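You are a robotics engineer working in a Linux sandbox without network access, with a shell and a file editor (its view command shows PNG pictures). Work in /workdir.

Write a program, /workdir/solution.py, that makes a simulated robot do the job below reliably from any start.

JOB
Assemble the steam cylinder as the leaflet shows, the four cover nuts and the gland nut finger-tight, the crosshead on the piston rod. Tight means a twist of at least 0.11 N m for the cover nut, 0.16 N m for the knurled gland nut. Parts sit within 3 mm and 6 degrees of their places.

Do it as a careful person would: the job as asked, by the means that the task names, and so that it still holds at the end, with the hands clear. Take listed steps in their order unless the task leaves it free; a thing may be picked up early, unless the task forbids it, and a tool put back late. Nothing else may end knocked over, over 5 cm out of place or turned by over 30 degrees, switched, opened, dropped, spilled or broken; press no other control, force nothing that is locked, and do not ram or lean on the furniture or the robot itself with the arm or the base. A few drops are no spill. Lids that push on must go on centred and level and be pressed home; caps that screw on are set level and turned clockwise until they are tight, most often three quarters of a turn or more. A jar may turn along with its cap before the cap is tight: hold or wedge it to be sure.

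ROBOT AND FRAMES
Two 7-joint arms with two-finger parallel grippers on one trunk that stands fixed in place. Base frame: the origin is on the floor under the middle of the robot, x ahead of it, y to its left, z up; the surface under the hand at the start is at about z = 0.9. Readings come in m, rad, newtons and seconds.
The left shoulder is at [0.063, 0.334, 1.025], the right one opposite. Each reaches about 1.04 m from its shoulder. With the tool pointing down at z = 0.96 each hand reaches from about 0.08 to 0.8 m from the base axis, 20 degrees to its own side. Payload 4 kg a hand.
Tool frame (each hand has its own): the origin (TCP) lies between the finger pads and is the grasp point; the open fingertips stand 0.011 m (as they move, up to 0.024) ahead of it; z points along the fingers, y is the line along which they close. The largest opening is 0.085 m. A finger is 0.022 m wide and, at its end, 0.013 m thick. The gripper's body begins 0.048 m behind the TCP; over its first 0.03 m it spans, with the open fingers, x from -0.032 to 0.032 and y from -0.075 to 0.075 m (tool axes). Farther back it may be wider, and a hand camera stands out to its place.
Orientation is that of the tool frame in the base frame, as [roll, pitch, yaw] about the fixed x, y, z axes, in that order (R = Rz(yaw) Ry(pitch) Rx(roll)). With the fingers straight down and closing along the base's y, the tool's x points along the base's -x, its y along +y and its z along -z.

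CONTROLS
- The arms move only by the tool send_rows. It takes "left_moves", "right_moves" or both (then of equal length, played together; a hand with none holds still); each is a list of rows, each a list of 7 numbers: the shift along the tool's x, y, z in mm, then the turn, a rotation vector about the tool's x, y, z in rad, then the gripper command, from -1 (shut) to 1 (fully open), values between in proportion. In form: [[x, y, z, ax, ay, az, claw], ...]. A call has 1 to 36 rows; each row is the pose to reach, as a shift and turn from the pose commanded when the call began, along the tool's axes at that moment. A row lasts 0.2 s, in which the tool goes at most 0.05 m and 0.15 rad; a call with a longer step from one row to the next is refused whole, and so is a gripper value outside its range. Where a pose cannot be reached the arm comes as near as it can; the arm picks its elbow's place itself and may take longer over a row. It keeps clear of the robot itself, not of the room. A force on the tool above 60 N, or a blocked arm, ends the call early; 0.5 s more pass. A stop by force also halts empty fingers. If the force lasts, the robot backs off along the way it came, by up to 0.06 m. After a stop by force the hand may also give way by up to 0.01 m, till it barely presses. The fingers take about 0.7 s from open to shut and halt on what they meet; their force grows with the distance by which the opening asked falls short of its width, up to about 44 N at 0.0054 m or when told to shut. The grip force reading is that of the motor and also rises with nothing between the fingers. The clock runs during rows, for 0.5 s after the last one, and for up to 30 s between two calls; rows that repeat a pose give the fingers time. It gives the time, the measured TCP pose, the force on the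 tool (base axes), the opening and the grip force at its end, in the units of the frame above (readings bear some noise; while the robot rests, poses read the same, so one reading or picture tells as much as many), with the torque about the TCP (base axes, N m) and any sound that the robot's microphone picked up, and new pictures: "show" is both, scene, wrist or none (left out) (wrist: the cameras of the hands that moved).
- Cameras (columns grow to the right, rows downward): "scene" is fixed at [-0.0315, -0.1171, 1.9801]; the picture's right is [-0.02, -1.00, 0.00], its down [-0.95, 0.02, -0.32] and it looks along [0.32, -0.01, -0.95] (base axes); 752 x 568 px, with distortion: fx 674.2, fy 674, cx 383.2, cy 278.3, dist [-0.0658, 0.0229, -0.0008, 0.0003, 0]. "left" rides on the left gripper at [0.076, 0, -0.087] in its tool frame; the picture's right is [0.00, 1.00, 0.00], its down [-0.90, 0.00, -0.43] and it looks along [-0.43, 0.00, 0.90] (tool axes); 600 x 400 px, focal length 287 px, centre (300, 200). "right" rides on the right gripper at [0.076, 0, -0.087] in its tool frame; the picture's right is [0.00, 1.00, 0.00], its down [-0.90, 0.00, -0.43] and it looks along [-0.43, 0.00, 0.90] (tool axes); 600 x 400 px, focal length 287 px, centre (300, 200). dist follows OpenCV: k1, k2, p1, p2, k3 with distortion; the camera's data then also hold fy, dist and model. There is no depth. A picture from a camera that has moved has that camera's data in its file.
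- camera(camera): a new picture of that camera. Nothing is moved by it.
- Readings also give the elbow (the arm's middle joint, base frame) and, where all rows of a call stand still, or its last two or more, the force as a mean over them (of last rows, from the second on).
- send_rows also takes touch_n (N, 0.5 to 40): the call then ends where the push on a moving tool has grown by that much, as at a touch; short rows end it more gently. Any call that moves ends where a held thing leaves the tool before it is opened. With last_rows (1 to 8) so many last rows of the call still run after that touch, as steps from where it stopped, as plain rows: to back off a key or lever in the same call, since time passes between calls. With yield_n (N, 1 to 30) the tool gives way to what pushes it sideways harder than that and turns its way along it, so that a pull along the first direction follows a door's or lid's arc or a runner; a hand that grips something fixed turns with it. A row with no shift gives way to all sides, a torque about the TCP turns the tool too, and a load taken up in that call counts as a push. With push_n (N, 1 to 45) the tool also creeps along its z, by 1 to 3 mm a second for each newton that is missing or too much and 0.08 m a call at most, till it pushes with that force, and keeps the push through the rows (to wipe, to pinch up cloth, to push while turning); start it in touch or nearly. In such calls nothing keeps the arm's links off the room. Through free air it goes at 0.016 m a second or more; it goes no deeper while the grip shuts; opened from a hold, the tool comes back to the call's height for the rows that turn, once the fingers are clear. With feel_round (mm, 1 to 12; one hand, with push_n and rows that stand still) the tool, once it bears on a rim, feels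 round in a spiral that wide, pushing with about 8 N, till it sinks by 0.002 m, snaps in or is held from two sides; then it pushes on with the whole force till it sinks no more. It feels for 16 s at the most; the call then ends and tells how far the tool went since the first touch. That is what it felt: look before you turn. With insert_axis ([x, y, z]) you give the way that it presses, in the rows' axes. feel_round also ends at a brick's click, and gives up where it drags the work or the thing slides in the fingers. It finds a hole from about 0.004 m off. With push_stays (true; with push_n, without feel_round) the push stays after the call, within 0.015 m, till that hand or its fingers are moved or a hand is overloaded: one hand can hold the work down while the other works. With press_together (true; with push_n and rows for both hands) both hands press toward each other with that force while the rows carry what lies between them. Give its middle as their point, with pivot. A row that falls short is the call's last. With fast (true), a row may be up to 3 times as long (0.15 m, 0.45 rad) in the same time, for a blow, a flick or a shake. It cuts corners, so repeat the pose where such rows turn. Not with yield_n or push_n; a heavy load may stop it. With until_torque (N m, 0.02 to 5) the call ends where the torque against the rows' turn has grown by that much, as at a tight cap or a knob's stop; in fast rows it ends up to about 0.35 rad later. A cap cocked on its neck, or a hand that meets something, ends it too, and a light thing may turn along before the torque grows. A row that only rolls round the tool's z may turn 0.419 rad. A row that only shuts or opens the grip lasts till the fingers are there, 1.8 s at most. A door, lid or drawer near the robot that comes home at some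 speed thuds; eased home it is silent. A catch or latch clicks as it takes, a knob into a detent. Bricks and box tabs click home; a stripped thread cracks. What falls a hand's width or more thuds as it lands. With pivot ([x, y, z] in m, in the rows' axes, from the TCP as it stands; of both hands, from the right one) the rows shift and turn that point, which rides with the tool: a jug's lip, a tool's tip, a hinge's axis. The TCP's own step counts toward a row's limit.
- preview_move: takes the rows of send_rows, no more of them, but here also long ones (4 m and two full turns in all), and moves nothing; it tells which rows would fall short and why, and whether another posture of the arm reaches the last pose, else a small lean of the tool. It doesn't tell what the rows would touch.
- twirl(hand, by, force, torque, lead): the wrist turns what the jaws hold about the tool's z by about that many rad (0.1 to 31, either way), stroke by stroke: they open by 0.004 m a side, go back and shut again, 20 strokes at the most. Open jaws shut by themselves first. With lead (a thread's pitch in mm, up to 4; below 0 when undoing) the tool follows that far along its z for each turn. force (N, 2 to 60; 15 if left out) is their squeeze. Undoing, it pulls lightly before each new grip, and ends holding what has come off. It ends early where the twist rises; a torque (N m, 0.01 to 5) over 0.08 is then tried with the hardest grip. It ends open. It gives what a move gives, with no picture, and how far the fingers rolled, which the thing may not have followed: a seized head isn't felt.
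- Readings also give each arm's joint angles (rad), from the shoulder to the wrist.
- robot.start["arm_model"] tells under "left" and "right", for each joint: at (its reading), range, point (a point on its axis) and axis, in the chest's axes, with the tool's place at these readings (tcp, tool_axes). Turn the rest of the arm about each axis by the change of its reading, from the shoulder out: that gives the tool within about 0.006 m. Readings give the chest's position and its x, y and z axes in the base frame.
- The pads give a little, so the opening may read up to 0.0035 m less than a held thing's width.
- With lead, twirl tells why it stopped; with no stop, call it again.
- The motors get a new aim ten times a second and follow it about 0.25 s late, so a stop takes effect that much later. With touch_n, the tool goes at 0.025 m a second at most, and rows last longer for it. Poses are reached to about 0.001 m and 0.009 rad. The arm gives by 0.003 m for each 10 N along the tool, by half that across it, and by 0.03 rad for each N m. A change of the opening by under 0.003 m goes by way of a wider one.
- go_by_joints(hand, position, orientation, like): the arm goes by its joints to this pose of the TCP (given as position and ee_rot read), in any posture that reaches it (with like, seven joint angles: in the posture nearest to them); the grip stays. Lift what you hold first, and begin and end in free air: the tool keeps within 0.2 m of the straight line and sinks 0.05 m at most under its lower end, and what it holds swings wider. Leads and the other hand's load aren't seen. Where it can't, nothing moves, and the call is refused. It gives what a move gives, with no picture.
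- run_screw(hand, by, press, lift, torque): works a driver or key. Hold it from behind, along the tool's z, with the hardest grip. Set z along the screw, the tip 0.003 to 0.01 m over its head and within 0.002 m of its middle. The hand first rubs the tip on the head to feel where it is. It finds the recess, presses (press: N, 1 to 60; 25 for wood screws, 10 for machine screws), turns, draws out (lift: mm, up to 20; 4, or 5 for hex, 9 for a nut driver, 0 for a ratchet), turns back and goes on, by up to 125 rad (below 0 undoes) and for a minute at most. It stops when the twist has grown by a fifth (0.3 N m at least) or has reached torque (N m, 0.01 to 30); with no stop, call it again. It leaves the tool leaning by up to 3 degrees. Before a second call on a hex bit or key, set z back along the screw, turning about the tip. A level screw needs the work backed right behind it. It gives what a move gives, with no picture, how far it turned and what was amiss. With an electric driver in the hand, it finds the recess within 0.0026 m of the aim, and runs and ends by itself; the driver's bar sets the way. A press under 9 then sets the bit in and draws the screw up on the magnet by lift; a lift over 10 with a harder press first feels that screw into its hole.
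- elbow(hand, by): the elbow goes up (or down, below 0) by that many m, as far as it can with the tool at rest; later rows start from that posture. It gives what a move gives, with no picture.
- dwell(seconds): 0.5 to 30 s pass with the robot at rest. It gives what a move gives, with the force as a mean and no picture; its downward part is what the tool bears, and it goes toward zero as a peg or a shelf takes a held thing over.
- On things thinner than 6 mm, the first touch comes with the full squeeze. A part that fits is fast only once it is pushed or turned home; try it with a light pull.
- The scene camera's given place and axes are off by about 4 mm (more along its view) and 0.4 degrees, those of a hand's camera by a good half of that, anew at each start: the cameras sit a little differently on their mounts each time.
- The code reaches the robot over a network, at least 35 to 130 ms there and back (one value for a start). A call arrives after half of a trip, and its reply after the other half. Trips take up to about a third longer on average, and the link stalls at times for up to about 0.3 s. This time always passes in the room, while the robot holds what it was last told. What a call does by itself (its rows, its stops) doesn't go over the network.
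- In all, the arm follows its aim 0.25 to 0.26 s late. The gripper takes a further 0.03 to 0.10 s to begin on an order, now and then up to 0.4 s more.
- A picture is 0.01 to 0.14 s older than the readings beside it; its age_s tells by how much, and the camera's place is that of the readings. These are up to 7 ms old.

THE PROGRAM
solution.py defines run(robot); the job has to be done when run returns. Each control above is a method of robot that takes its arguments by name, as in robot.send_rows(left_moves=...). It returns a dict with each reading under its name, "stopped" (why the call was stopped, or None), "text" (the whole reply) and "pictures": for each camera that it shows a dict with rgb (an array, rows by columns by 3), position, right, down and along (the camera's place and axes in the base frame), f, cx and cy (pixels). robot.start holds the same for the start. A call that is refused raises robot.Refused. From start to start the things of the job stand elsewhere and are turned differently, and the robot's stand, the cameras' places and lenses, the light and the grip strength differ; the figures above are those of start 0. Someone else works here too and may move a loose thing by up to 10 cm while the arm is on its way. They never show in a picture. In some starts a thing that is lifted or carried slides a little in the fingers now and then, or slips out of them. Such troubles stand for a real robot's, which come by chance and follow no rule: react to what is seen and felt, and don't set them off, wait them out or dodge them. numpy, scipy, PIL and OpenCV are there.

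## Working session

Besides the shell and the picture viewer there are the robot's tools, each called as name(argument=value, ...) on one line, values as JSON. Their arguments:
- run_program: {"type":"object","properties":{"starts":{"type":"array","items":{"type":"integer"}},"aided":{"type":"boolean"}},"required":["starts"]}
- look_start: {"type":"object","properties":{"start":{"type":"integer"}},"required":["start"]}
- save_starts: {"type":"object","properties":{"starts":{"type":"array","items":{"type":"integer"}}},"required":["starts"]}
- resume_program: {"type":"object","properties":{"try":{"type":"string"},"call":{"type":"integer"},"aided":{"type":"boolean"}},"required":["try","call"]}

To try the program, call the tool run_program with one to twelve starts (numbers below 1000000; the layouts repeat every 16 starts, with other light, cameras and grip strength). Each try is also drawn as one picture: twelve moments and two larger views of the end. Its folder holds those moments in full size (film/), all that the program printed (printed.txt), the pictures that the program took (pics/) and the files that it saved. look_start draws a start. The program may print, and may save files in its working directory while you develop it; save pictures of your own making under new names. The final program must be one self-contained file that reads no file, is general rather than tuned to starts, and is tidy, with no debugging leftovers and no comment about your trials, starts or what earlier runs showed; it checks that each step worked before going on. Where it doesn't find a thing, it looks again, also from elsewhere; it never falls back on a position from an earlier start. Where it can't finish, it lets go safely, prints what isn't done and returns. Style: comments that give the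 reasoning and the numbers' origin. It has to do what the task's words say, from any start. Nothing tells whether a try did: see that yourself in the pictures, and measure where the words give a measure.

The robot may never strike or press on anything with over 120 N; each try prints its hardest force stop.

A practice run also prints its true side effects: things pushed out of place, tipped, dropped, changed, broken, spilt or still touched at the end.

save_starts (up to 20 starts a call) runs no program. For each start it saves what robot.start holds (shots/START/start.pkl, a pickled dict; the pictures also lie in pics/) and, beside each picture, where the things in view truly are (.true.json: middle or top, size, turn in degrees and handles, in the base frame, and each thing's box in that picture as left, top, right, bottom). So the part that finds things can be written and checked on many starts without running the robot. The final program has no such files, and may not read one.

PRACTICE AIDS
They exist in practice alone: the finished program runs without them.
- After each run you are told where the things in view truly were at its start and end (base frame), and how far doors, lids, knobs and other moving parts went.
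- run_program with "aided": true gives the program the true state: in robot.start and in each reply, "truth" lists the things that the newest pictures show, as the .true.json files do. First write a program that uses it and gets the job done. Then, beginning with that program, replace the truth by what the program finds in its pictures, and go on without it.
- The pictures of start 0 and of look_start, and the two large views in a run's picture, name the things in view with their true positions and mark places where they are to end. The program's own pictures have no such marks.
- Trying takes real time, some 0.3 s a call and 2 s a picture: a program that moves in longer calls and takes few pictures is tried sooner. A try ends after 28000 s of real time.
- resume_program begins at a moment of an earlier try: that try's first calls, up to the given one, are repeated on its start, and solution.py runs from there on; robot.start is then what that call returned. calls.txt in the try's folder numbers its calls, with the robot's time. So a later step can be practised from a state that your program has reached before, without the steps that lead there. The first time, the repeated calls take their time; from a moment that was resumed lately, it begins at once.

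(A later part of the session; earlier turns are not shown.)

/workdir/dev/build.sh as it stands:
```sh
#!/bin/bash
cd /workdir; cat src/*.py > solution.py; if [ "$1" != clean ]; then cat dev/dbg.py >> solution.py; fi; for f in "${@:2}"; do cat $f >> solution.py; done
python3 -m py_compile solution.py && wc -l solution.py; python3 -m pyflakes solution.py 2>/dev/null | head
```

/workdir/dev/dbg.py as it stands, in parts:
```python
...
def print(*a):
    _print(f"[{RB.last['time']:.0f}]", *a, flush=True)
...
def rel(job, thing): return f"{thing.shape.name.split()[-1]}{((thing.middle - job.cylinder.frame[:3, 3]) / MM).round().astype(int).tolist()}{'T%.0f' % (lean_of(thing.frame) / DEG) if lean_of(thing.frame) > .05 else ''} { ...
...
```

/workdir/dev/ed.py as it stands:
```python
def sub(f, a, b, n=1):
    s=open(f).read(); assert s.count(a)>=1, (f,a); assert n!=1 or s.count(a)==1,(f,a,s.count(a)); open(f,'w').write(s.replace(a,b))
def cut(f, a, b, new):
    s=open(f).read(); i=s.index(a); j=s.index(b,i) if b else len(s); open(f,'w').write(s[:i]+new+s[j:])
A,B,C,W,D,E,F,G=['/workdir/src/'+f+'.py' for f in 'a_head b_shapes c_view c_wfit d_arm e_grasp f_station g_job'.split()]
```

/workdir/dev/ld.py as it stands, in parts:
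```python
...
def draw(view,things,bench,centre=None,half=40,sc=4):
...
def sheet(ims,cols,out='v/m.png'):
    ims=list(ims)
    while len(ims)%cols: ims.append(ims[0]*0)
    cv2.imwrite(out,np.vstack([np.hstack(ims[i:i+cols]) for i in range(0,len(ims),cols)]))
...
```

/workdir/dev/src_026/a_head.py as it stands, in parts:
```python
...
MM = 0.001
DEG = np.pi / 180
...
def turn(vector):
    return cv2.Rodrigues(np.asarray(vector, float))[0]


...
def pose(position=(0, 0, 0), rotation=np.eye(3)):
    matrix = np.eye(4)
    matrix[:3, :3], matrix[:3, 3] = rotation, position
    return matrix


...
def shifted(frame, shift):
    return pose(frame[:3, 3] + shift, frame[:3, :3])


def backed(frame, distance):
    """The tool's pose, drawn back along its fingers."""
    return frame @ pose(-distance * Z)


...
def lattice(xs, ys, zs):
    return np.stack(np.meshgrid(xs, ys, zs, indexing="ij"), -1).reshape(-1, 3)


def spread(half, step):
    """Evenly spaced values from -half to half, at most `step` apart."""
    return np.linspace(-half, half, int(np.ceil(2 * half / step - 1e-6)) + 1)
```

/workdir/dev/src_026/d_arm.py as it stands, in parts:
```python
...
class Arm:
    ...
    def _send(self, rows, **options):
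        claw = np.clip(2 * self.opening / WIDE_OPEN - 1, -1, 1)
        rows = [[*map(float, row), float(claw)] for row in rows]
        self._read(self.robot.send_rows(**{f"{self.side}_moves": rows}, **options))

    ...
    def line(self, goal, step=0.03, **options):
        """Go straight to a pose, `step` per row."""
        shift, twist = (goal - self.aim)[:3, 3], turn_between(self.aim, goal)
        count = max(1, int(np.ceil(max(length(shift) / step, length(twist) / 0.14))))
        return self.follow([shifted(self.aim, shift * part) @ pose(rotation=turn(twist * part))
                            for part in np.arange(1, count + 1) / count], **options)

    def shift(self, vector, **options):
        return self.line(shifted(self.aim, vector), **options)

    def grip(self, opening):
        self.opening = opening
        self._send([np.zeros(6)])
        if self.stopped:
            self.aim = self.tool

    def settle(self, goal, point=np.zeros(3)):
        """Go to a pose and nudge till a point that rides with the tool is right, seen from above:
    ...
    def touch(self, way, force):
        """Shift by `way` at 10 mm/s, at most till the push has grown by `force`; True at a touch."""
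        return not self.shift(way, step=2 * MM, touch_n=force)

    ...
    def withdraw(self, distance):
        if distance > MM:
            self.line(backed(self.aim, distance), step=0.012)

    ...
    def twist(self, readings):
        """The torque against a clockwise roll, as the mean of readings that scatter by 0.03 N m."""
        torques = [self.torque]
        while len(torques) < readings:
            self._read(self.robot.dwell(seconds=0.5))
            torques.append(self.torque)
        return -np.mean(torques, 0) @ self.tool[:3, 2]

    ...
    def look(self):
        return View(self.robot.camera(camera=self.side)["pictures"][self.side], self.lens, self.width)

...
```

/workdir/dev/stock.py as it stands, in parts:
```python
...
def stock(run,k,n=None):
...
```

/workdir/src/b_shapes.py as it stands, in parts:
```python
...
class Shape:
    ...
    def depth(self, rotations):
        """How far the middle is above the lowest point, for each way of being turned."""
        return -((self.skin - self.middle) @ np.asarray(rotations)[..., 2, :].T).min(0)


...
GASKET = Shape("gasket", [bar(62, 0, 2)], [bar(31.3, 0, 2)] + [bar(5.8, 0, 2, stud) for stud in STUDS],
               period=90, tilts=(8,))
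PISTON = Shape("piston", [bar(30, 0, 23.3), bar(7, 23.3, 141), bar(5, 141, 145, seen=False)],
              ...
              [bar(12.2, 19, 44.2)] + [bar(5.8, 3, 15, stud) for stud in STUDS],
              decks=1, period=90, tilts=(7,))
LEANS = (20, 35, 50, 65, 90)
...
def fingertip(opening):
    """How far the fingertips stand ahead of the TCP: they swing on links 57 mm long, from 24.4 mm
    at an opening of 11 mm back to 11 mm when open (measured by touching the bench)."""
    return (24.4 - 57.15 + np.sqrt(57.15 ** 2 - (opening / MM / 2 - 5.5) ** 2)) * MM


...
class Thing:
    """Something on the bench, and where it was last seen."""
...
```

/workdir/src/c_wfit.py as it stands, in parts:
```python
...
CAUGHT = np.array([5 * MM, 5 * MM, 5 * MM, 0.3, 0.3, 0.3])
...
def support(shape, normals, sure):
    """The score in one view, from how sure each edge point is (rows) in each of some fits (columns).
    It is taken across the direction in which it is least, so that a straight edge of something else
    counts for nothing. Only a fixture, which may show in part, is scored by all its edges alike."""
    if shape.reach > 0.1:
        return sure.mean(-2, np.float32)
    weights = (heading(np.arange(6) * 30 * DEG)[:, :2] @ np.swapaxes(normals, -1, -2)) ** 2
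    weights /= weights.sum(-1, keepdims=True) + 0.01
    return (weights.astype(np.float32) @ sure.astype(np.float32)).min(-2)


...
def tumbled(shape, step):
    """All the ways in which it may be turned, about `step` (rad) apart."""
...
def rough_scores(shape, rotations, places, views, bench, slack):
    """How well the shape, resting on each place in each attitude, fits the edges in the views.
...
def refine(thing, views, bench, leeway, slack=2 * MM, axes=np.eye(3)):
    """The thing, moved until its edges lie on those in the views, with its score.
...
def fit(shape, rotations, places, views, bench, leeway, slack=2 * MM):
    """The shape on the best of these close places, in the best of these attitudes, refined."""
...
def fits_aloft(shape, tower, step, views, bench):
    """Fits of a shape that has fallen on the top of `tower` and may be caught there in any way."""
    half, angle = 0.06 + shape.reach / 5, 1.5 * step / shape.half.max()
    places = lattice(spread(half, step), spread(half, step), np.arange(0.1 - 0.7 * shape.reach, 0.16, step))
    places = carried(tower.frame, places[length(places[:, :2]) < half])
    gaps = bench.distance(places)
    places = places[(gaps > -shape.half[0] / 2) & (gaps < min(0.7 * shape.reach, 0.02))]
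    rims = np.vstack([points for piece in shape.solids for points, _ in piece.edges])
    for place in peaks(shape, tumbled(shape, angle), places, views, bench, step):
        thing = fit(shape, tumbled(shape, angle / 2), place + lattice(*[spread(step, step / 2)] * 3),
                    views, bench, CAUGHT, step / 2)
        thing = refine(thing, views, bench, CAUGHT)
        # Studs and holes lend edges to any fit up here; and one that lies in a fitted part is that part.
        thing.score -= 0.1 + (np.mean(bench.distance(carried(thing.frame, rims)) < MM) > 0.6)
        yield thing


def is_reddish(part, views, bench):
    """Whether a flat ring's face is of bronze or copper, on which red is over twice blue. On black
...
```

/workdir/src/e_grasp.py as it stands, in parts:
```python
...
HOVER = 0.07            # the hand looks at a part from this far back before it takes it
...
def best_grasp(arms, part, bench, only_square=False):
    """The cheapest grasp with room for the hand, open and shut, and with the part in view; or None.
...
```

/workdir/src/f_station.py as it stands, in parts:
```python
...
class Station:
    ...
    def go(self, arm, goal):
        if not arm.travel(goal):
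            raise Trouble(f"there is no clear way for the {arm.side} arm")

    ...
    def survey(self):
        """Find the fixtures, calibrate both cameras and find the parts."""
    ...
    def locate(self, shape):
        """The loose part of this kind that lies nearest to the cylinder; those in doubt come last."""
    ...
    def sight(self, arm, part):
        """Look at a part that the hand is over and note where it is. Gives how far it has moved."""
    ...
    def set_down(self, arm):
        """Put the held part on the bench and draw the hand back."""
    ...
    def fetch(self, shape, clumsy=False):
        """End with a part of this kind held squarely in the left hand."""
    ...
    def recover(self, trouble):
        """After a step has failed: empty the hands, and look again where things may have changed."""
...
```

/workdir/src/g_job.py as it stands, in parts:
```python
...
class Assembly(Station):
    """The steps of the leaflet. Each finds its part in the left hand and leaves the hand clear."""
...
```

run_program(starts=[200,201,202,203], aided=true)

```text
start 200: the program ran to its end; ended at 1714 s after 768 calls; force stops 0; side effects: cy piston is still touched; picture: runs/027_start200/film.png
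truly, at the start (base frame, m): piston with rod middle [0.489, 0.08, 0.972], turned 110.0 degrees; copper gasket middle [0.261, 0.26, 0.915], turned -90.0 degrees; back cover middle [0.425, 0.355, 0.922], turned -155.0 degrees; neck bush middle [0.388, 0.186, 0.904], turned 100.0 degrees; packing ring middle [0.249, -0.311, 0.904], turned -151.0 degrees; packing ring middle [0.325, -0.398, 0.904], turned 87.0 degrees; crosshead middle [0.242, -0.226, 0.935], turned -137.0 degrees; cover nut middle [0.194, 0.056, 0.904], turned 19.0 degrees; cover nut middle [0.237, 0.05, 0.904], turned -168.0 degrees; cover nut middle [0.275, -0.382, 0.904], turned -178.0 degrees; knurled gland nut middle [0.216, -0.412, 0.908], turned -80.0 degrees; cylinder leaflet middle [0.452, -0.28, 1.033], turned -90.0 degrees; ink pad middle [0.636, -0.09, 0.908], turned -90.0 degrees; rubber stamp middle [0.636, -0.22, 0.939], turned -90.0 degrees; steel parts dish middle [0.676, 0.25, 0.921], turned -90.0 degrees; vice jaw middle [0.161, 0.52, 0.97], slid to 0.0 (shut 0.0, open 0.08)
truly, at the end (base frame, m): piston with rod middle [0.001, 0.113, 0.812], turned -54.0 degrees; copper gasket middle [0.546, 0.216, 0.901], turned 44.0 degrees; back cover middle [0.356, 0.08, 1.018], turned 180.0 degrees; neck bush middle [0.394, 0.212, 0.904], turned 103.0 degrees; packing ring middle [0.249, -0.311, 0.904], turned -151.0 degrees; packing ring middle [0.325, -0.398, 0.904], turned 87.0 degrees; crosshead middle [0.242, -0.226, 0.935], turned -137.0 degrees; cover nut middle [0.192, 0.058, 0.904], turned 16.0 degrees; cover nut middle [0.209, 0.048, 0.904], turned -145.0 degrees; cover nut middle [0.275, -0.382, 0.904], turned -178.0 degrees; knurled gland nut middle [0.216, -0.412, 0.908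], turned -80.0 degrees; vice jaw middle [0.161, 0.52, 0.97], slid to 0.0 (shut 0.0, open 0.08); vice screw bar middle [0.086, 0.52, 0.946], turned to 0.0 degrees (shut 0.0, open 200.0); chip brush middle [0.336, -0.66, 0.908], turned 5.0 degrees; cylinder leaflet middle [0.452, -0.28, 1.033], turned -90.0 degrees
truly, parts that move: vice jaw slides from 0 (shut) to 80 (open) mm: 0 at the start, 0 to 0 on the way, 0 at the end; left fitting bench drawer slides from 0 (shut) to 445 (open) mm: 0 at the start, 0 to 0 on the way, -0 at the end; vice screw bar turns from 0 (shut) to 200 (open) degrees: 0 at the start, 0 to 0 on the way, 0 at the end; second fitting bench drawer slides from 0 (shut) to 445 (open) mm: 0 at the start, 0 to 0 on the way, 0 at the end
[152] trying again: the gasket has slipped out of the fingers
[232] RECOVERED gasket 139
[246] trying again: the fingers shut to 0 mm on the gasket
[291] trying again: the fingers shut to 0 mm on the gasket
[328] trying again: the fingers shut to 0 mm on the gasket
[377] trying again: the fingers shut to 0 mm on the gasket
[416] trying again: the fingers shut to 0 mm on the gasket
[452] trying again: the fingers shut to 0 mm on the gasket
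[497] trying again: the fingers shut to 0 mm on the gasket
[534] trying again: the fingers shut to 0 mm on the gasket
[534] FAILED gasket the fingers shut to 0 mm on the gasket pic 71
[559] trying again: the piston has slipped out of the fingers
[579] looking over the whole bench for a piston
[666] looking over the whole bench for a piston
[771] looking over the whole bench for a piston
[873] FAILED piston no piston is to be seen pic 117
[926] done +room
[956] trying again: the back cover has slipped out of the fingers
[1020] RECOVERED cover 94
[1041] trying again: the back cover has slipped out of the fingers
[1148] trying again: the back cover does not sit in its place
[1242] trying again: the back cover does not sit in its place
[1335] trying again: the back cover does not sit in its place
[1434] trying again: the back cover does not sit in its place
[1530] trying again: the back cover does not sit in its place
[1616] trying again: the back cover does not sit in its place
[1702] trying again: the back cover does not sit in its place
[1702] FAILED cover the back cover does not sit in its place pic 217

start 201: the program ran to its end; ended at 1644 s after 636 calls; force stops 0; side effects: cy piston was dropped, not set down; cy cover was dropped, not set down; picture: runs/027_start201/film.png
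truly, at the start (base frame, m): piston with rod middle [0.502, 0.422, 0.972], turned -122.0 degrees; copper gasket middle [0.356, 0.407, 0.915], turned -89.0 degrees; back cover middle [0.585, 0.571, 0.922], turned 110.0 degrees; neck bush middle [0.345, 0.206, 0.904], turned -48.0 degrees; packing ring middle [0.412, 0.074, 0.912], turned 50.0 degrees; packing ring middle [0.58, 0.18, 0.904], turned 5.0 degrees; crosshead middle [0.338, 0.146, 0.927], turned 162.0 degrees; cover nut middle [0.447, 0.302, 0.914], turned -157.0 degrees; cover nut middle [0.421, -0.004, 0.908], turned 42.0 degrees; cover nut middle [0.475, 0.117, 0.904], turned 64.0 degrees; cover nut middle [0.422, -0.079, 0.904], turned 174.0 degrees; knurled gland nut middle [0.338, -0.188, 0.908], turned -73.0 degrees; vice jaw middle [0.261, 0.67, 0.97], slid to 0.0 (shut 0.0, open 0.08); cylinder leaflet middle [0.552, -0.13, 1.033], turned -90.0 degrees; vice screw bar middle [0.186, 0.67, 0.946], turned to 0.0 degrees (shut 0.0, open 200.0); left fitting bench drawer middle [0.468, 0.481, 0.777], slid to 0.0 (shut 0.0, open 0.445)
truly, at the end (base frame, m): piston with rod middle [0.456, 0.23, 0.995], turned 1.0 degrees; copper gasket middle [0.308, 0.229, 0.907], turned -11.0 degrees; back cover middle [0.31, 0.451, 0.923], turned -75.0 degrees; neck bush middle [0.348, 0.206, 0.905], turned -47.0 degrees; packing ring middle [0.407, 0.018, 0.912], turned 9.0 degrees; packing ring middle [0.58, 0.18, 0.904], turned 5.0 degrees; crosshead middle [0.337, 0.146, 0.927], turned 164.0 degrees; cover nut middle [0.457, 0.365, 0.904], turned 75.0 degrees; cover nut middle [0.416, -0.005, 0.909], turned 63.0 degrees; cover nut middle [0.585, 0.329, 0.904], turned 90.0 degrees; cover nut middle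 [0.422, -0.079, 0.904], turned 174.0 degrees; knurled gland nut middle [0.338, -0.188, 0.908], turned -73.0 degrees; vice jaw middle [0.261, 0.67, 0.97], slid to 0.0 (shut 0.0, open 0.08); vice screw bar middle [0.186, 0.67, 0.946], turned to 0.0 degrees (shut 0.0, open 200.0); safety goggles middle [0.386, -0.77, 0.937], turned -80.0 degrees; chip brush middle [0.436, -0.51, 0.908], turned 5.0 degrees
truly, parts that move: vice jaw slides from 0 (shut) to 80 (open) mm: 0 at the start, 0 to 0 on the way, 0 at the end; vice screw bar turns from 0 (shut) to 200 (open) degrees: 0 at the start, 0 to 0 on the way, 0 at the end; left fitting bench drawer slides from 0 (shut) to 445 (open) mm: 0 at the start, 0 to 0 on the way, 0 at the end; second fitting bench drawer slides from 0 (shut) to 445 (open) mm: 0 at the start, 0 to 0 on the way, 0 at the end
[146] trying again: the gasket has slipped out of the fingers
[161] looking over the whole bench for a gasket
[257] looking over the whole bench for a gasket
[363] looking over the whole bench for a gasket
[476] FAILED gasket no gasket is to be seen pic 61
[536] trying again: the piston has slipped out of the fingers
[632] RECOVERED piston 156
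[650] trying again: the piston has slipped out of the fingers
[664] looking over the whole bench for a piston
[869] trying again: the piston does not sit in its place
[890] looking over the whole bench for a piston
[965] looking over the whole bench for a piston
[1059] looking over the whole bench for a piston
[1160] FAILED piston no piston is to be seen pic 148
[1249] done +room
[1278] trying again: the back cover has slipped out of the fingers
[1293] looking over the whole bench for a back cover
[1392] looking over the whole bench for a back cover
[1497] looking over the whole bench for a back cover
[1610] FAILED cover no back cover is to be seen pic 200

start 202: the program ran to its end; ended at 5525 s after 2150 calls; force stops 0; side effects: none; picture: runs/027_start202/film.png
truly, at the start (base frame, m): piston with rod middle [0.595, 0.356, 0.972], turned 112.0 degrees; copper gasket middle [0.361, 0.41, 0.915], turned -90.0 degrees; back cover middle [0.544, 0.537, 0.922], turned 16.0 degrees; neck bush middle [0.602, 0.247, 0.904], turned -168.0 degrees; packing ring middle [0.411, -0.166, 0.904], turned 70.0 degrees; packing ring middle [0.381, -0.248, 0.904], turned -72.0 degrees; crosshead middle [0.384, -0.094, 0.935], turned -90.0 degrees; cover nut middle [0.555, 0.229, 0.904], turned 61.0 degrees; cover nut middle [0.388, 0.109, 0.909], turned -68.0 degrees; cover nut middle [0.309, -0.285, 0.904], turned -85.0 degrees; cover nut middle [0.461, 0.119, 0.904], turned 7.0 degrees; knurled gland nut middle [0.317, -0.184, 0.908], turned -89.0 degrees; cylinder leaflet middle [0.552, -0.13, 1.033], turned -90.0 degrees; second fitting bench drawer middle [0.468, -0.073, 0.777], slid to 0.0 (shut 0.0, open 0.445)
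truly, at the end (base frame, m): piston with rod middle [0.51, 0.205, 1.008], turned 65.0 degrees; copper gasket middle [0.319, 0.292, 0.901], turned -171.0 degrees; back cover middle [0.37, 0.334, 0.924], turned -159.0 degrees; packing ring middle [0.411, -0.166, 0.904], turned 70.0 degrees; packing ring middle [0.381, -0.248, 0.904], turned -72.0 degrees; crosshead middle [0.384, -0.094, 0.935], turned -90.0 degrees; cover nut middle [0.309, -0.285, 0.904], turned -85.0 degrees; knurled gland nut middle [0.317, -0.184, 0.908], turned -89.0 degrees; vice jaw middle [0.261, 0.67, 0.97], slid to 0.0 (shut 0.0, open 0.08); vice screw bar middle [0.186, 0.67, 0.946], turned to 0.0 degrees (shut 0.0, open 200.0); safety goggles middle [0.386, -0.77, 0.937], turned -80.0 degrees; chip brush middle [0.436, -0.51, 0.908], turned 5.0 degrees
truly, parts that move: second fitting bench drawer slides from 0 (shut) to 445 (open) mm: 0 at the start, 0 to 0 on the way, 0 at the end; vice jaw slides from 0 (shut) to 80 (open) mm: 0 at the start, 0 to 0 on the way, 0 at the end; left fitting bench drawer slides from 0 (shut) to 445 (open) mm: 0 at the start, 0 to 0 on the way, 0 at the end; vice screw bar turns from 0 (shut) to 200 (open) degrees: 0 at the start, 0 to 0 on the way, 0 at the end
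ut of the fingers
[844] RECOVERED piston 199
[862] trying again: the piston has slipped out of the fingers
[937] looking over the whole bench for a piston
[1021] looking over the whole bench for a piston
[1188] looking over the whole bench for a piston
[1263] looking over the whole bench for a piston
[1353] looking over the whole bench for a piston
[1527] looking over the whole bench for a piston
[1603] looking over the whole bench for a piston
[1688] looking over the whole bench for a piston
[1855] looking over the whole bench for a piston
[1928] looking over the whole bench for a piston
[2082] looking over the whole bench for a piston
[2157] looking over the whole bench for a piston
[2322] looking over the whole bench for a piston
[2394] looking over the whole bench for a piston
[2483] looking over the whole bench for a piston
[2647] looking over the whole bench for a piston
[2717] looking over the whole bench for a piston
[2800] looking over the whole bench for a piston
[2966] trying again: the piston would not come to lie where it can be taken
[2996] looking over the whole bench for a piston
[3070] looking over the whole bench for a piston
[3226] looking over the whole bench for a piston
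[3297] looking over the whole bench for a piston
[3384] looking over the whole bench for a piston
[3544] looking over the whole bench for a piston
[3617] looking over the whole bench for a piston
[3769] looking over the whole bench for a piston
[3839] looking over the whole bench for a piston
[3924] looking over the whole bench for a piston
[4077] looking over the whole bench for a piston
[4148] looking over the whole bench for a piston
[4230] looking over the whole bench for a piston
[4389] looking over the whole bench for a piston
[4462] looking over the whole bench for a piston
[4621] looking over the whole bench for a piston
[4693] looking over the whole bench for a piston
[4779] looking over the whole bench for a piston
[4871] FAILED piston no piston is to be seen pic 641
[4945] trying again: the fingers could not get round the cover nut
[4981] trying again: the fingers could not get round the cover nut
[5022] trying again: the fingers could not get round the cover nut
[5148] done +room
[5174] trying again: the back cover has slipped out of the fingers
[5188] looking over the whole bench for a back cover
[5279] looking over the whole bench for a back cover
[5381] looking over the whole bench for a back cover
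[5492] FAILED cover no back cover is to be seen pic 717

start 203: the program ran to its end; ended at 1798 s after 725 calls; force stops 0; side effects: cy piston is still touched; cy piston was dropped, not set down; cy cover was dropped, not set down; picture: runs/027_start203/film.png
truly, at the start (base frame, m): piston with rod middle [0.537, 0.268, 0.972], turned 158.0 degrees; copper gasket middle [0.257, 0.41, 0.915], turned -87.0 degrees; back cover middle [0.414, 0.459, 0.922], turned -166.0 degrees; neck bush middle [0.388, 0.159, 0.914], turned -105.0 degrees; packing ring middle [0.247, 0.284, 0.904], turned 134.0 degrees; packing ring middle [0.464, 0.291, 0.904], turned -169.0 degrees; crosshead middle [0.251, -0.179, 0.927], turned -82.0 degrees; cover nut middle [0.434, 0.111, 0.904], turned -131.0 degrees; cover nut middle [0.229, -0.13, 0.909], turned -9.0 degrees; cover nut middle [0.445, 0.167, 0.904], turned -101.0 degrees; cover nut middle [0.223, 0.151, 0.904], turned 53.0 degrees; knurled gland nut middle [0.232, -0.299, 0.908], turned -150.0 degrees; cylinder leaflet middle [0.452, -0.13, 1.033], turned -90.0 degrees; job card middle [0.636, 0.23, 0.9], turned -84.0 degrees; rubber stamp middle [0.636, -0.07, 0.939], turned -90.0 degrees; ink pad middle [0.636, 0.06, 0.908], turned -90.0 degrees
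truly, at the end (base frame, m): piston with rod middle [0.104, 0.237, 0.759], turned -3.0 degrees; copper gasket middle [0.58, 0.582, 0.901], turned 82.0 degrees; back cover middle [0.294, 0.148, 0.963], turned -173.0 degrees; neck bush middle [0.526, 0.399, 0.904], turned -66.0 degrees; packing ring middle [0.235, 0.263, 0.904], turned 141.0 degrees; crosshead middle [0.251, -0.179, 0.927], turned -82.0 degrees; cover nut middle [0.513, 0.335, 0.904], turned -105.0 degrees; cover nut middle [0.229, -0.13, 0.909], turned -9.0 degrees; cover nut middle [0.164, 0.17, 0.904], turned 1.0 degrees; knurled gland nut middle [0.232, -0.299, 0.908], turned -150.0 degrees; vice jaw middle [0.161, 0.67, 0.97], slid to 0.0 (shut 0.0, open 0.08); vice screw bar middle [0.086, 0.67, 0.946], turned to 0.0 degrees (shut 0.0, open 200.0); chip brush middle [0.336, -0.51, 0.908], turned 5.0 degrees; safety goggles middle [0.286, -0.77, 0.937], turned -80.0 degrees; bench grinder wheels middle [0.536, -0.77, 1.025], turned to 0.0 degrees (shut 0.0, open 180.0)
truly, parts that move: bench grinder wheels turns from 0 (shut) to 180 (open) degrees: 0 at the start, 0 to 0 on the way, 0 at the end; second fitting bench drawer slides from 0 (shut) to 445 (open) mm: 0 at the start, 0 to 0 on the way, 0 at the end; vice jaw slides from 0 (shut) to 80 (open) mm: 0 at the start, 0 to 0 on the way, 0 at the end; left fitting bench drawer slides from 0 (shut) to 445 (open) mm: 0 at the start, 0 to 0 on the way, 0 at the end; vice screw bar turns from 0 (shut) to 200 (open) degrees: 0 at the start, 0 to 0 on the way, 0 at the end
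[146] trying again: the gasket has slipped out of the fingers
[229] trying again: the fingers shut to 0 mm on the gasket
[272] trying again: the fingers shut to 0 mm on the gasket
[488] trying again: the fingers shut to 0 mm on the gasket
[525] trying again: the fingers shut to 0 mm on the gasket
[561] trying again: the fingers shut to 0 mm on the gasket
[597] trying again: the fingers shut to 0 mm on the gasket
[632] trying again: the fingers shut to 0 mm on the gasket
[632] FAILED gasket the fingers shut to 0 mm on the gasket pic 75
[658] RECOVERED piston 25
[658] looking over the whole bench for a piston
[726] looking over the whole bench for a piston
[765] trying again: the left arm was stopped on its way: stopped in row 4 (left hand): the held thing left the tool; the commanded pose is now the measured one
[780] looking over the whole bench for a piston
[865] looking over the whole bench for a piston
[958] looking over the whole bench for a piston
[1077] FAILED piston no piston is to be seen pic 135
[1248] done +room
[1263] trying again: the back cover has slipped out of the fingers
[1312] trying again: the back cover has slipped out of the fingers
[1388] RECOVERED cover 140
[1408] trying again: the back cover has slipped out of the fingers
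[1429] looking over the whole bench for a back cover
[1527] looking over the whole bench for a back cover
[1629] looking over the whole bench for a back cover
[1761] FAILED cover no back cover is to be seen pic 210
```

```bash
cd /workdir; cat dev/lg.py | head -20; python3 dev/lg.py 027_start200 130 330 210
```

```text
import sys,re
# usage: lg.py run t0 t1 [width]
run,t0,t1=sys.argv[1],float(sys.argv[2]),float(sys.argv[3]); w=int(sys.argv[4]) if len(sys.argv)>4 else 200
for l in open(f'/workdir/runs/{run}/log.txt'):
    m=re.match(r'\[(\d+)\] +(\w+)',l)
    if not m or not t0<=int(m[1])<=t1: continue
    if m[2] in('slide','measure','seated','grip','took','stroke','tight') and len(sys.argv)<6: continue
    if m[2]=='sight' and len(sys.argv)<6: continue
    l=l.replace(" missing []","").replace(" UNSEEN []","").replace(" GHOST []","").replace('np.float64','').replace('send_rows ','').replace('cover nut','nut').replace('packing ring','ring')
    l=re.sub(r' cpu [\d.]+','',l); l=re.sub(r'(\d\.\d\d)\d+',r'\1',l); l=re.sub(r' +',' ',l)
    if m[2]=='call' and ('go_by' in l or "'touch_n': (" in l) and len(sys.argv)<6: continue
    print(l.rstrip()[:w])
[152] DROPPED gasket [-98. -34. 0.] 142.60 pic 20 call 73
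[152] TROUBLE the gasket has slipped out of the fingers pic 20 call 73
[167] stock 24 gasket[-137, -57, 7]T6 0.82 nut[-147, -31, 4] 0.52 missing ['nut'] UNSEEN [('nut', [-163, -22, 4], 0)]
[167] take gasket[-137, -57, 7]T6 0.82 left cost 1.19 lean 5.66
[232] set down gasket[172, 135, 1] 1.00
[232] take gasket[172, 135, 1] 1.00 left cost 5.90 lean 0.00
[244] TROUBLE the fingers shut to 0 mm on the gasket pic 29 call 106
[270] stock 33 gasket[172, 137, 1] 0.72 nut[261, 10, 7]T75 0.47 UNSEEN [('nut', [-163, -22, 4], 0)] GHOST ['nut[261, 10, 7]T75 0.47']
[270] take gasket[172, 137, 1] 0.72 left cost 5.98 lean 0.01
[286] call 125 left {'touch_n': 4} row 8 TOUCH F [-0.5 -0.2 0. ] at [490.5 196.2 922.3]
[289] TROUBLE the fingers shut to 0 mm on the gasket pic 35 call 128
[312] stock 39 gasket[175, 138, 1] 0.61 UNSEEN [('nut', [-163, -22, 4], 0)] GHOST ['nut[261, 10, 7]T75 0.47']
[312] take gasket[175, 138, 1] 0.61 left cost 5.99 lean 0.00
[326] TROUBLE the fingers shut to 0 mm on the gasket pic 41 call 147
```

```bash
cd /workdir; grep -h "DROPPED\|stock" runs/027_start20[013]/log.txt | sed 's/knurled gland //g; s/cover nut/nut/g; s/packing //g' | awk '/DROPPED/{n=0} n<2{print} {n++}' | cut -c1-330; echo; python3 dev/lg.py 027_start202 630 1200 200 | cut -c1-200 | head -60
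```

```text
[93] stock 17 gasket[-95, 180, 15] 0.83 cover[69, 274, 22] 0.73 piston[133, 0, 73] 0.74 nut[-141, -492, 7] 0.68 crosshead[-114, -308, 34] 0.71 ring[-107, -392, 4] 0.88 ring[-31, -479, 4] 0.84 bush[32, 106, 4] 0.75 nut[-119, -30, 4] 0.73 nut[-162, -24, 4] 0.70 nut[-81, -463, 4] 0.69 nut[-169, 66, 4] 0.69 missing [] UNSEEN [] GHOS
[152] DROPPED gasket [-98. -34.   0.] 142.60 pic 20 call 73
[167] stock 24 gasket[-137, -57, 7]T6 0.82 nut[-147, -31, 4] 0.52 missing ['nut'] UNSEEN [('nut', [-163, -22, 4], 0)] GHOST []
[559] DROPPED piston [-92.   7.   0.] 152.54 pic 74 call 260
[579] stock 78  missing ['piston'] UNSEEN [('piston with rod', [-354, 33, -88], 0), ('nut', [-163, -22, 4], 0)] GHOST []
[956] DROPPED back cover [-7.  7.  0.] 189.15 pic 123 call 429
[971] stock 127 cover[-6, 7, 145] 0.62 bush[38, 132, 4] 0.74 missing [] UNSEEN [('piston with rod', [-354, 33, -88], 0), ('nut', [-163, -22, 4], 0)] GHOST []
[1041] DROPPED back cover [-20.  10.   0.] 192.03 pic 133 call 468
[1063] stock 137 cover[-19, 4, 144] 0.62 missing [] UNSEEN [('piston with rod', [-354, 33, -88], 0), ('nut', [-163, -22, 4], 0)] GHOST []
[146] DROPPED gasket [-87. -38.   0.] 152.39 pic 18 call 58
[161] stock 22 ring[-2, 73, 7]T18 0.43 missing ['gasket', 'ring', 'neck bush'] UNSEEN [('copper gasket', [-99, 11, 52], 56), ('neck bush', [-109, -24, 4], 0)] GHOST ['ring[-2, 73, 7]T18 0.43']
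[536] DROPPED piston [-34. -80.   0.] 161.15 pic 64 call 196
[557] stock 68 piston[-13, -203, 21]T100 0.48 ring[-49, -212, 12] 0.83 missing ['ring', 'neck bush'] UNSEEN [('copper gasket', [-99, 11, 52], 56), ('neck bush', [-109, -24, 4], 0), ('nut', [-41, -235, 9], 48)] GHOST []
[650] DROPPED piston [-4. 89.  0.] 142.05 pic 77 call 251
[664] stock 81 nut[1, 95, 4] 0.72 missing ['piston', 'ring', 'neck bush'] UNSEEN [('piston with rod', [-16, 244, 20], 101), ('copper gasket', [-99, 11, 52], 56), ('neck bush', [-109, -24, 4], 0), ('nut', [-41, -235, 9], 48)] GHOST []
[1278] DROPPED back cover [ 8. 40.  0.] 186.24 pic 157 call 508
[1293] stock 161 nut[1, 135, 4] 0.71 nut[128, 100, 4] 0.69 missing ['back cover', 'ring', 'neck bush'] UNSEEN [('piston with rod', [-1, 0, 95], 0), ('copper gasket', [-149, -1, 7], 5), ('back cover', [-147, 221, 23], 180), ('neck bush', [-109, -24, 5], 0)] GHOST []
[146] DROPPED gasket [-84.  92.   0.] 143.75 pic 18 call 61
[164] stock 22 gasket[-108, 124, 10]T9 0.86 missing [] UNSEEN [] GHOST []
[658] DROPPED piston [-25. -44.   0.] 154.36 pic 78 call 299
[726] stock 91  missing ['piston'] UNSEEN [('piston with rod', [-110, -80, 145], 0), ('piston with rod', [-71, 199, 142], 1), ('piston with rod', [121, 284, 123], 1), ('piston with rod', [0, -59, 218], 1), ('piston with rod', [77, 1, 178], 0), ('piston with rod', [140, -19, 140], 0), ('piston with rod', [-2, 88, 171], 4), ('pist
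[1312] DROPPED back cover [ -47. -104.    0.] 185.75 pic 156 call 561
[1334] stock 160 cover[-44, -125, 35]T8 0.44 missing [] UNSEEN [('piston with rod', [-251, 8, -141], 101)] GHOST []
[1408] DROPPED back cover [ -63. -100.    0.] 186.10 pic 167 call 600
[1429] stock 171  missing ['back cover'] UNSEEN [('piston with rod', [-252, 8, -141], 101), ('back cover', [-62, -81, 63], 63)] GHOST []

[645] stock 91 missing ['gasket'] UNSEEN [('copper gasket', [-138, 62, 1], 0)]
[645] FAILED
[645] take piston[139, 126, 73] 0.62 left cost 0.01 lean 0.10
[696] SOUND 275 ['heard: thud']
[698] DROPPED piston [-43. 22. 0.] 153.27 pic 94 call 277
[698] TROUBLE the piston has slipped out of the fingers pic 94 call 277
[723] stock 98 piston[-68, -77, 20]T101 0.52 nut[-72, -115, 4] 0.69 UNSEEN [('copper gasket', [-138, 62, 1], 0)]
[723] take piston[-68, -77, 20]T101 0.52 left cost 23.82 lean 34.39
[781] set down piston[192, 150, 21]T100 1.00
[781] take piston[192, 150, 21]T100 1.00 left cost 13.30 lean 47.83
[791] take piston[194, 153, 21]T100 0.62 left cost 13.10 lean 47.78
[821] set down piston[197, 145, 73] 1.00
[821] take piston[197, 145, 73] 1.00 left cost 0.02 lean 0.00
[844] set down piston[199, 148, 73] 1.00
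[844] take piston[199, 148, 73] 1.00 left cost 0.00 lean 0.00
[862] DROPPED piston [-10. -32. 0.] 148.31 pic 109 call 349
[862] TROUBLE the piston has slipped out of the fingers pic 109 call 349
[876] stock 113 piston[60, 3, 107]T87 0.56 UNSEEN [('copper gasket', [-138, 62, 1], 0)]
[903] drag piston[60, 3, 107]T87 0.56 left z [-22.7 -73.2 -64.3] x [ 64.3 38.3 -66.3] way [25.2 16.2 0. ]
[912] call 366 left {'touch_n': 3} row 6 TOUCH F [-0.3 0.3 0.4] at [ 519.8 242.5 1040.4]
[937] stock 117 missing ['piston'] UNSEEN [('piston with rod', [59, 0, 109], 86), ('copper gasket', [-138, 62, 1], 0)]
[1021] stock 130 missing ['piston'] UNSEEN [('piston with rod', [59, 0, 109], 86), ('copper gasket', [-138, 62, 1], 0)]
[1112] stock 143 piston[60, 0, 108]T85 0.42 UNSEEN [('copper gasket', [-138, 62, 1], 0)]
[1157] drag piston[60, 0, 108]T85 0.42 left z [-11.7 -75.7 -64.3] x [ 80.7 -45. 38.3] way [28. 10.9 0. ]
[1166] call 459 left {'touch_n': 3} row 6 TOUCH F [-0.5 0.2 0.5] at [ 524.7 241. 1040.5]
[1188] stock 147 missing ['piston'] UNSEEN [('piston with rod', [58, -4, 108], 88), ('copper gasket', [-138, 62, 1], 0)]
```

```bash
cd /workdir; cat > /tmp/e.py <<'EOF'
exec(open('/workdir/dev/ed.py').read())
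sub(W,'''    counts for nothing. Only a fixture, which may show in part, is scored by all its edges alike."""
    if shape.reach > 0.1:''','''    counts for nothing. Fixtures and the piston, which may show in part, are scored by all edges alike."""
    if shape.half.max() > 0.07:''')
sub(W,'''    half, angle = 0.06 + shape.reach / 5, 1.5''','''    half, angle = 0.06 + 0.6 * shape.reach, 1.5''')
sub(W,"np.arange(0.1 - 0.7 * shape.reach, 0.16, step)","np.arange(0.1 - 1.1 * shape.reach, 0.16, step)")
sub(B,"period=90, tilts=(8,))","period=90, tilts=(8, 20))")
sub(B,"period=90, tilts=(7,))","period=90, tilts=(7, 20))")
EOF
python3 /tmp/e.py
cat > dev/x5.py <<'EOF'

def _run(robot):
    job = Assembly(robot); job.survey(); arm = job.left
    job.fetch(GASKET); arm.source = Thing(GASKET, shifted(arm.source.frame, .1 * Z)); part = job.set_down(arm)
    for press, d, pitch in ((2, 1, 0), (6, 1, 0), (6, 2, 0), (12, 1.5, 0), (6, 3.5, 0), (6, 33, 0), (15, 33, 0), (5, 1.5, 20), (5, 33, 20)):
        try:
            for _ in range(3):
                part = job.locate(GASKET)
                g = best_grasp([arm], part, job.bench, only_square=True); grip = np.linalg.inv(part.frame) @ g.tool
                arm.opening = g.pinch.opening; job.go(arm, backed(g.tool, HOVER))
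                if job.sight(arm, part) < 4 * MM: break
            tool = part.frame @ grip
            tool = tool @ pose(fingertip(.033) * Z) @ pose(rotation=turn(pitch * DEG * Y)) @ pose(-fingertip(.033) * Z)
            arm.line(shifted(tool, .012 * Z), step=5 * MM, touch_n=6); arm.settle(shifted(tool, .01 * Z))
            arm.touch(-.02 * Z, 3); z0 = arm.tool[2, 3]; f0 = arm.force
            arm._send([np.zeros(6)] * 5, push_n=press); arm.aim = arm.tool; z1 = arm.tool[2, 3]; f1 = arm.force
            arm.opening = max(0, (31 - d) * MM); arm._send([np.zeros(6)] * 4, push_n=press); arm.aim = arm.tool
            w1, g1, f2, z2 = arm.width, RB.last['left_grip_force'], arm.force, arm.tool[2, 3]
            arm.shift(.03 * Z, step=4 * MM); arm.twist(3); arm.look()
            print(press, d, pitch, 'z', np.array([z0, z1, z2]) / MM, 'Fz', f0[2], f1[2], f2[2], 'w', round(w1 / MM, 1), g1, 'lifted w', round(arm.width / MM, 1), RB.last['left_grip_force'], arm.force[2], [(t['centre'][2], t['tilt']) for t in RB.truth if 'gasket' in t['name']])
            if arm.width > .02:
                arm.grip(0.0); arm.twist(2); print('   hard:', round(arm.width / MM, 1))
            arm.shift(-.026 * Z, step=4 * MM, touch_n=4); arm.grip(g.pinch.opening); arm.withdraw(HOVER)
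        except Trouble as t:
            job.recover(t)
EOF
dev/build.sh x dev/x5.py;  (timeout 570 python3 dev/t_replay.py 027_start201:22,68,81 023_start104:25 > /tmp/a.txt 2>&1 &  timeout 570 python3 dev/t_replay.py 027_start203:160,171 027_start202:113,117 > /tmp/b.txt 2>&1; wait); cat /tmp/a.txt /tmp/b.txt | sed 's/UNSEEN [a-z ]*\[[-0-9]*, [-0-9]*, -[0-9]*\] T[0-9]*//g' | cut -c1-260
```

```text
2112 solution.py
start201 22 4 32s ring[-2, 73, 7]T18 0.43 GHOST gone ['bush[-112, -24, 4]T0!'] UNSEEN copper gasket[-99, 11, 52] T56 UNSEEN neck bush[-109, -24, 4] T0
start201 68 4 44s piston[-19, -204, 19]T101 0.49 ok(T101 1.2)|ring[-49, -212, 12]T0 0.83 ok(T0 1.0) gone ['ring[-44, -156, 12]T0'] UNSEEN copper gasket[-99, 11, 52] T56 UNSEEN neck bush[-109, -24, 4] T0 UNSEEN cover nut[-41, -235, 9] T48
start201 81 4 38s nut[1, 95, 4]T0 0.72 ok(T0 0.8) UNSEEN piston with rod[-16, 244, 20] T101 UNSEEN copper gasket[-99, 11, 52] T56 UNSEEN neck bush[-109, -24, 4] T0 UNSEEN cover nut[-41, -235, 9] T48
start104 25 4 25s gasket[-52, 43, 89]T42 0.63 ok(T42 0.9)|bush[32, 107, 4]T0 0.50 ok(T0 0.9) gone ['bush[32, 106, 4]T0!']
MB 362
start203 160 4 9s cover[-43, -126, 35]T17 0.64 ok(T17 1.7) 
start203 171 4 37s cover[-62, -81, 63]T63 0.48 ok(T63 0.7) 
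start202 113 4 9s gasket[-137, 61, 1]T0 0.76 ok(T0 1.6)|piston[60, 3, 108]T87 0.61 ok(T88 2.3)
MB 326
```

run_program(starts=[204], aided=true)

```text
start 204: the program crashed; ended at 321 s after 190 calls; force stops 0; side effects: none; picture: runs/028_start204/film.png
truly, at the start (base frame, m): piston with rod middle [0.608, 0.169, 0.972], turned 16.0 degrees; copper gasket middle [0.361, 0.36, 0.915], turned -90.0 degrees; back cover middle [0.551, 0.463, 0.922], turned 144.0 degrees; neck bush middle [0.402, -0.243, 0.904], turned 4.0 degrees; packing ring middle [0.308, 0.188, 0.904], turned -95.0 degrees; packing ring middle [0.392, 0.085, 0.904], turned -106.0 degrees; crosshead middle [0.413, -0.311, 0.927], turned -110.0 degrees; cover nut middle [0.339, -0.343, 0.904], turned 50.0 degrees; cover nut middle [0.518, 0.141, 0.914], turned -173.0 degrees; cover nut middle [0.333, 0.136, 0.904], turned 122.0 degrees; cover nut middle [0.62, 0.102, 0.904], turned 84.0 degrees; knurled gland nut middle [0.33, -0.24, 0.908], turned 39.0 degrees; cylinder leaflet middle [0.552, -0.18, 1.033], turned -90.0 degrees; second fitting bench drawer middle [0.468, -0.123, 0.777], slid to 0.0 (shut 0.0, open 0.445)
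truly, at the end (base frame, m): piston with rod middle [0.608, 0.169, 0.972], turned 16.0 degrees; copper gasket middle [0.642, 0.314, 0.901], turned -89.0 degrees; back cover middle [0.551, 0.463, 0.922], turned 144.0 degrees; neck bush middle [0.402, -0.243, 0.904], turned 4.0 degrees; packing ring middle [0.308, 0.188, 0.904], turned -95.0 degrees; packing ring middle [0.392, 0.085, 0.904], turned -106.0 degrees; crosshead middle [0.413, -0.311, 0.927], turned -110.0 degrees; cover nut middle [0.339, -0.343, 0.904], turned 50.0 degrees; cover nut middle [0.518, 0.141, 0.914], turned -173.0 degrees; cover nut middle [0.333, 0.136, 0.904], turned 122.0 degrees; knurled gland nut middle [0.33, -0.24, 0.908], turned 39.0 degrees; steel parts dish middle [0.776, 0.35, 0.921], turned -90.0 degrees; job card middle [0.736, 0.18, 0.9], turned -84.0 degrees; left fitting bench drawer middle [0.468, 0.431, 0.777], slid to 0.0 (shut 0.0, open 0.445); chip brush middle [0.436, -0.56, 0.908], turned 5.0 degrees; safety goggles middle [0.386, -0.82, 0.937], turned -80.0 degrees
truly, parts that move: second fitting bench drawer slides from 0 (shut) to 445 (open) mm: 0 at the start, 0 to 0 on the way, 0 at the end; vice jaw slides from 0 (shut) to 80 (open) mm: 0 at the start, 0 to 0 on the way, 0 at the end; left fitting bench drawer slides from 0 (shut) to 445 (open) mm: 0 at the start, 0 to 0 on the way, 0 at the end; vice screw bar turns from 0 (shut) to 200 (open) degrees: 0 at the start, 0 to 0 on the way, 0 at the end
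[175] 2 1 0 z [922.2 922.1 925.1] Fz 0.4 3.0 2.7 w 29.6 1.0 lifted w 29.2 0.1 1.4 [(0.901, 0)]
[177]    hard: 0.0
[201] 6 1 0 z [922.3 922.2 925.6] Fz 0.2 7.0 5.0 w 27.7 1.1 lifted w 30.1 0.1 0.2 [(0.901, 0)]
[203]    hard: 0.0
[224] 6 2 0 z [922.2 922.2 925.5] Fz 0.1 5.7 5.5 w 27.8 0.8 lifted w 29.6 0.0 0.1 [(0.901, 0)]
[226]    hard: 0.0
[245] 12 1.5 0 z [922.2 922.1 925.4] Fz 1.3 12.9 10.0 w 28.8 2.8 lifted w 29.8 0.1 0.3 [(0.901, 0)]
[248]    hard: 0.0
[269] 6 3.5 0 z [922.2 922.1 925.6] Fz 1.1 6.4 6.6 w 27.2 0.7 lifted w 27.2 0.1 0.0 [(0.901, 0)]
[271]    hard: 0.0
[295] 6 33 0 z [922.4 922.1 926. ] Fz -0.3 6.0 5.6 w 0.0 31.8 lifted w 0.0 32.1 0.3 [(0.901, 0)]
[315] 15 33 0 z [922.4 922.4 925.4] Fz 0.1 15.9 15.2 w 0.0 31.5 lifted w 0.0 32.0 -0.9 [(0.901, 0)]
Traceback (most recent call last):
  File "solution.py", line 2085, in run
    _run(RB)
    ~~~~^^^^
  File "solution.py", line 2096, in _run
    g = best_grasp([arm], part, job.bench, only_square=True); grip = np.linalg.inv(part.frame) @ g.tool
                                                                                                 ^^^^^^
AttributeError: 'NoneType' object has no attribute 'tool'
```

```bash
cd /workdir; cat > dev/x5.py <<'EOF'

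def _run(robot):
    job = Assembly(robot); job.survey(); arm = job.left
    job.fetch(GASKET); arm.source = Thing(GASKET, shifted(arm.source.frame, .1 * Z)); part = job.set_down(arm)
    for back, d, pitch in ((0, 1, 0), (.5, 1, 0), (.5, 2, 0), (0, 3, 0), (-.7, 2, 0), (0, 33, 0), (-1, 33, 0), (0, 1.5, 15), (0, 33, 15)):
        try:
            for _ in range(3):
                part = job.locate(GASKET)
                g = best_grasp([arm], part, job.bench, only_square=True); grip = np.linalg.inv(part.frame) @ g.tool
                arm.opening = g.pinch.opening; job.go(arm, backed(g.tool, HOVER))
                if job.sight(arm, part) < 4 * MM: break
            tool = part.frame @ grip
            tool = tool @ pose(fingertip(.033) * Z) @ pose(rotation=turn(pitch * DEG * Y)) @ pose(-fingertip(.033) * Z)
            arm.line(shifted(tool, .012 * Z), step=5 * MM, touch_n=6); arm.settle(shifted(tool, .01 * Z))
            arm.touch(-.02 * Z, 3); z0 = arm.tool[2, 3]; f0 = arm.force
            arm.shift(back * MM * Z); z1 = arm.tool[2, 3]; f1 = arm.force
            arm.grip(max(0, (32 - d) * MM)); arm.twist(2)
            w1, g1, f2, z2 = arm.width, RB.last['left_grip_force'], arm.force, arm.tool[2, 3]
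            arm.shift(.03 * Z, step=4 * MM); arm.twist(3); arm.look()
            print(back, d, pitch, 'z', np.array([z0, z1, z2]) / MM, 'Fz', f0[2], f1[2], f2[2], 'w', round(w1 / MM, 1), g1, 'lifted w', round(arm.width / MM, 1), RB.last['left_grip_force'], arm.force[2], [(t['centre'][2], t['tilt']) for t in RB.truth if 'gasket' in t['name']])
            arm.shift(-.027 * Z, step=4 * MM, touch_n=4); arm.grip(g.pinch.opening); arm.withdraw(HOVER)
        except Trouble as t:
            job.recover(t)
EOF
dev/build.sh x dev/x5.py; cat > /tmp/t1.py <<'EOF'
exec(open('/workdir/dev/stock.py').read())
j,V,args=stock('027_start201',22); b=j.bench
c=j.cylinder.frame[:3,3]+[-.099,.011,.052]
R=tumbled(GASKET,7*DEG); R=R[np.abs(np.arccos(R[:,2,2])-56*DEG)<.12]
t=fit(GASKET,R,c-.052*Z+lattice(*[spread(.004,.002)]*3),V,b,CAUGHT,3*MM); t=refine(t,V,b,CAUGHT); print(rel(j,t),t.score,t.shown,is_reddish(t,V,b))
pl=t.middle-GASKET.depth(t.frame[:3,:3])*Z
print(rough_scores(GASKET,t.frame[None,:3,:3],pl[None],V,b,6*MM))
for f in itertools.islice(fits_aloft(GASKET,j.cylinder,10.2*MM,V,b),3): print(rel(j,f),f.score)
sheet([draw(v,[t],b,c,110,2) for v in V],4)
EOF
python3 /tmp/t1.py
```

```text
2110 solution.py
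gasket[-98, 11, 51]T57 0.7846394923518342 3.8510813776986326 True
[[0.]]
gasket[34, -26, 175]T50 0.031136052081586763
gasket[-2, -55, 72]T78 0.09677372890815142
gasket[73, -45, 144]T49 0.04006753358517759
```

run_program(starts=[200], aided=true)

```text
start 200: the program ran to its end; ended at 376 s after 234 calls; force stops 0; side effects: none; picture: runs/029_start200/film.png
truly, at the start (base frame, m): piston with rod middle [0.489, 0.08, 0.972], turned 110.0 degrees; copper gasket middle [0.261, 0.26, 0.915], turned -90.0 degrees; back cover middle [0.425, 0.355, 0.922], turned -155.0 degrees; neck bush middle [0.388, 0.186, 0.904], turned 100.0 degrees; packing ring middle [0.249, -0.311, 0.904], turned -151.0 degrees; packing ring middle [0.325, -0.398, 0.904], turned 87.0 degrees; crosshead middle [0.242, -0.226, 0.935], turned -137.0 degrees; cover nut middle [0.194, 0.056, 0.904], turned 19.0 degrees; cover nut middle [0.237, 0.05, 0.904], turned -168.0 degrees; cover nut middle [0.275, -0.382, 0.904], turned -178.0 degrees; knurled gland nut middle [0.216, -0.412, 0.908], turned -80.0 degrees; cylinder leaflet middle [0.452, -0.28, 1.033], turned -90.0 degrees; ink pad middle [0.636, -0.09, 0.908], turned -90.0 degrees; rubber stamp middle [0.636, -0.22, 0.939], turned -90.0 degrees; steel parts dish middle [0.676, 0.25, 0.921], turned -90.0 degrees; vice jaw middle [0.161, 0.52, 0.97], slid to 0.0 (shut 0.0, open 0.08)
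truly, at the end (base frame, m): piston with rod middle [0.489, 0.08, 0.972], turned 110.0 degrees; copper gasket middle [0.526, 0.215, 0.901], turned -75.0 degrees; back cover middle [0.425, 0.355, 0.922], turned -155.0 degrees; neck bush middle [0.388, 0.186, 0.904], turned 100.0 degrees; packing ring middle [0.249, -0.311, 0.904], turned -151.0 degrees; packing ring middle [0.325, -0.398, 0.904], turned 87.0 degrees; crosshead middle [0.242, -0.226, 0.935], turned -137.0 degrees; cover nut middle [0.194, 0.056, 0.904], turned 19.0 degrees; cover nut middle [0.187, 0.146, 0.904], turned -158.0 degrees; cover nut middle [0.237, 0.05, 0.904], turned -168.0 degrees; cover nut middle [0.275, -0.382, 0.904], turned -178.0 degrees; knurled gland nut middle [0.216, -0.412, 0.908], turned -80.0 degrees; job card middle [0.636, 0.08, 0.9], turned -84.0 degrees; steel parts dish middle [0.676, 0.25, 0.921], turned -90.0 degrees; left fitting bench drawer middle [0.368, 0.331, 0.777], slid to 0.0 (shut 0.0, open 0.445); ink pad middle [0.636, -0.09, 0.908], turned -90.0 degrees
truly, parts that move: vice jaw slides from 0 (shut) to 80 (open) mm: 0 at the start, 0 to 0 on the way, 0 at the end; left fitting bench drawer slides from 0 (shut) to 445 (open) mm: 0 at the start, 0 to 0 on the way, 0 at the end; vice screw bar turns from 0 (shut) to 200 (open) degrees: 0 at the start, 0 to 0 on the way, 0 at the end; second fitting bench drawer slides from 0 (shut) to 445 (open) mm: 0 at the start, 0 to 0 on the way, 0 at the end
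[191] 0 1 0 z [922.1 922.3 924.4] Fz -0.1 0.9 3.8 w 30.9 0.6 lifted w 30.9 0.0 0.4 [(0.901, 0)]
[214] 0.5 1 0 z [922.2 922.2 924.5] Fz 1.2 -0.1 3.6 w 31.3 0.2 lifted w 31.3 0.1 -0.8 [(0.901, 0)]
[236] 0.5 2 0 z [922.1 922.2 925.2] Fz 0.8 0.7 5.1 w 30.5 0.1 lifted w 30.5 0.1 0.4 [(0.901, 0)]
[260] 0 3 0 z [922.2 922.2 925.5] Fz 0.5 0.1 5.0 w 29.4 0.2 lifted w 28.8 0.1 -0.4 [(0.901, 0)]
[283] -0.7 2 0 z [922.4 922.4 925.2] Fz 0.6 -0.9 6.6 w 30.0 0.3 lifted w 30.0 0.0 0.5 [(0.901, 0)]
[304] 0 33 0 z [922.3 922.1 925.8] Fz 0.0 -0.3 7.0 w 0.0 32.6 lifted w 0.0 32.0 -0.5 [(0.901, 0)]
[325] -1 33 0 z [922.  922.  925.5] Fz 1.7 4.1 9.7 w 0.0 32.6 lifted w 0.0 32.6 0.5 [(0.901, 0)]
[348] 0 1.5 15 z [924.4 924.4 925.4] Fz 0.1 1.2 2.3 w 31.3 0.7 lifted w 30.5 0.0 -0.6 [(0.901, 0)]
[372] 0 33 15 z [924.4 924.4 927.7] Fz 0.5 0.9 8.4 w 0.0 33.1 lifted w 0.0 35.0 0.0 [(0.901, 0)]
```

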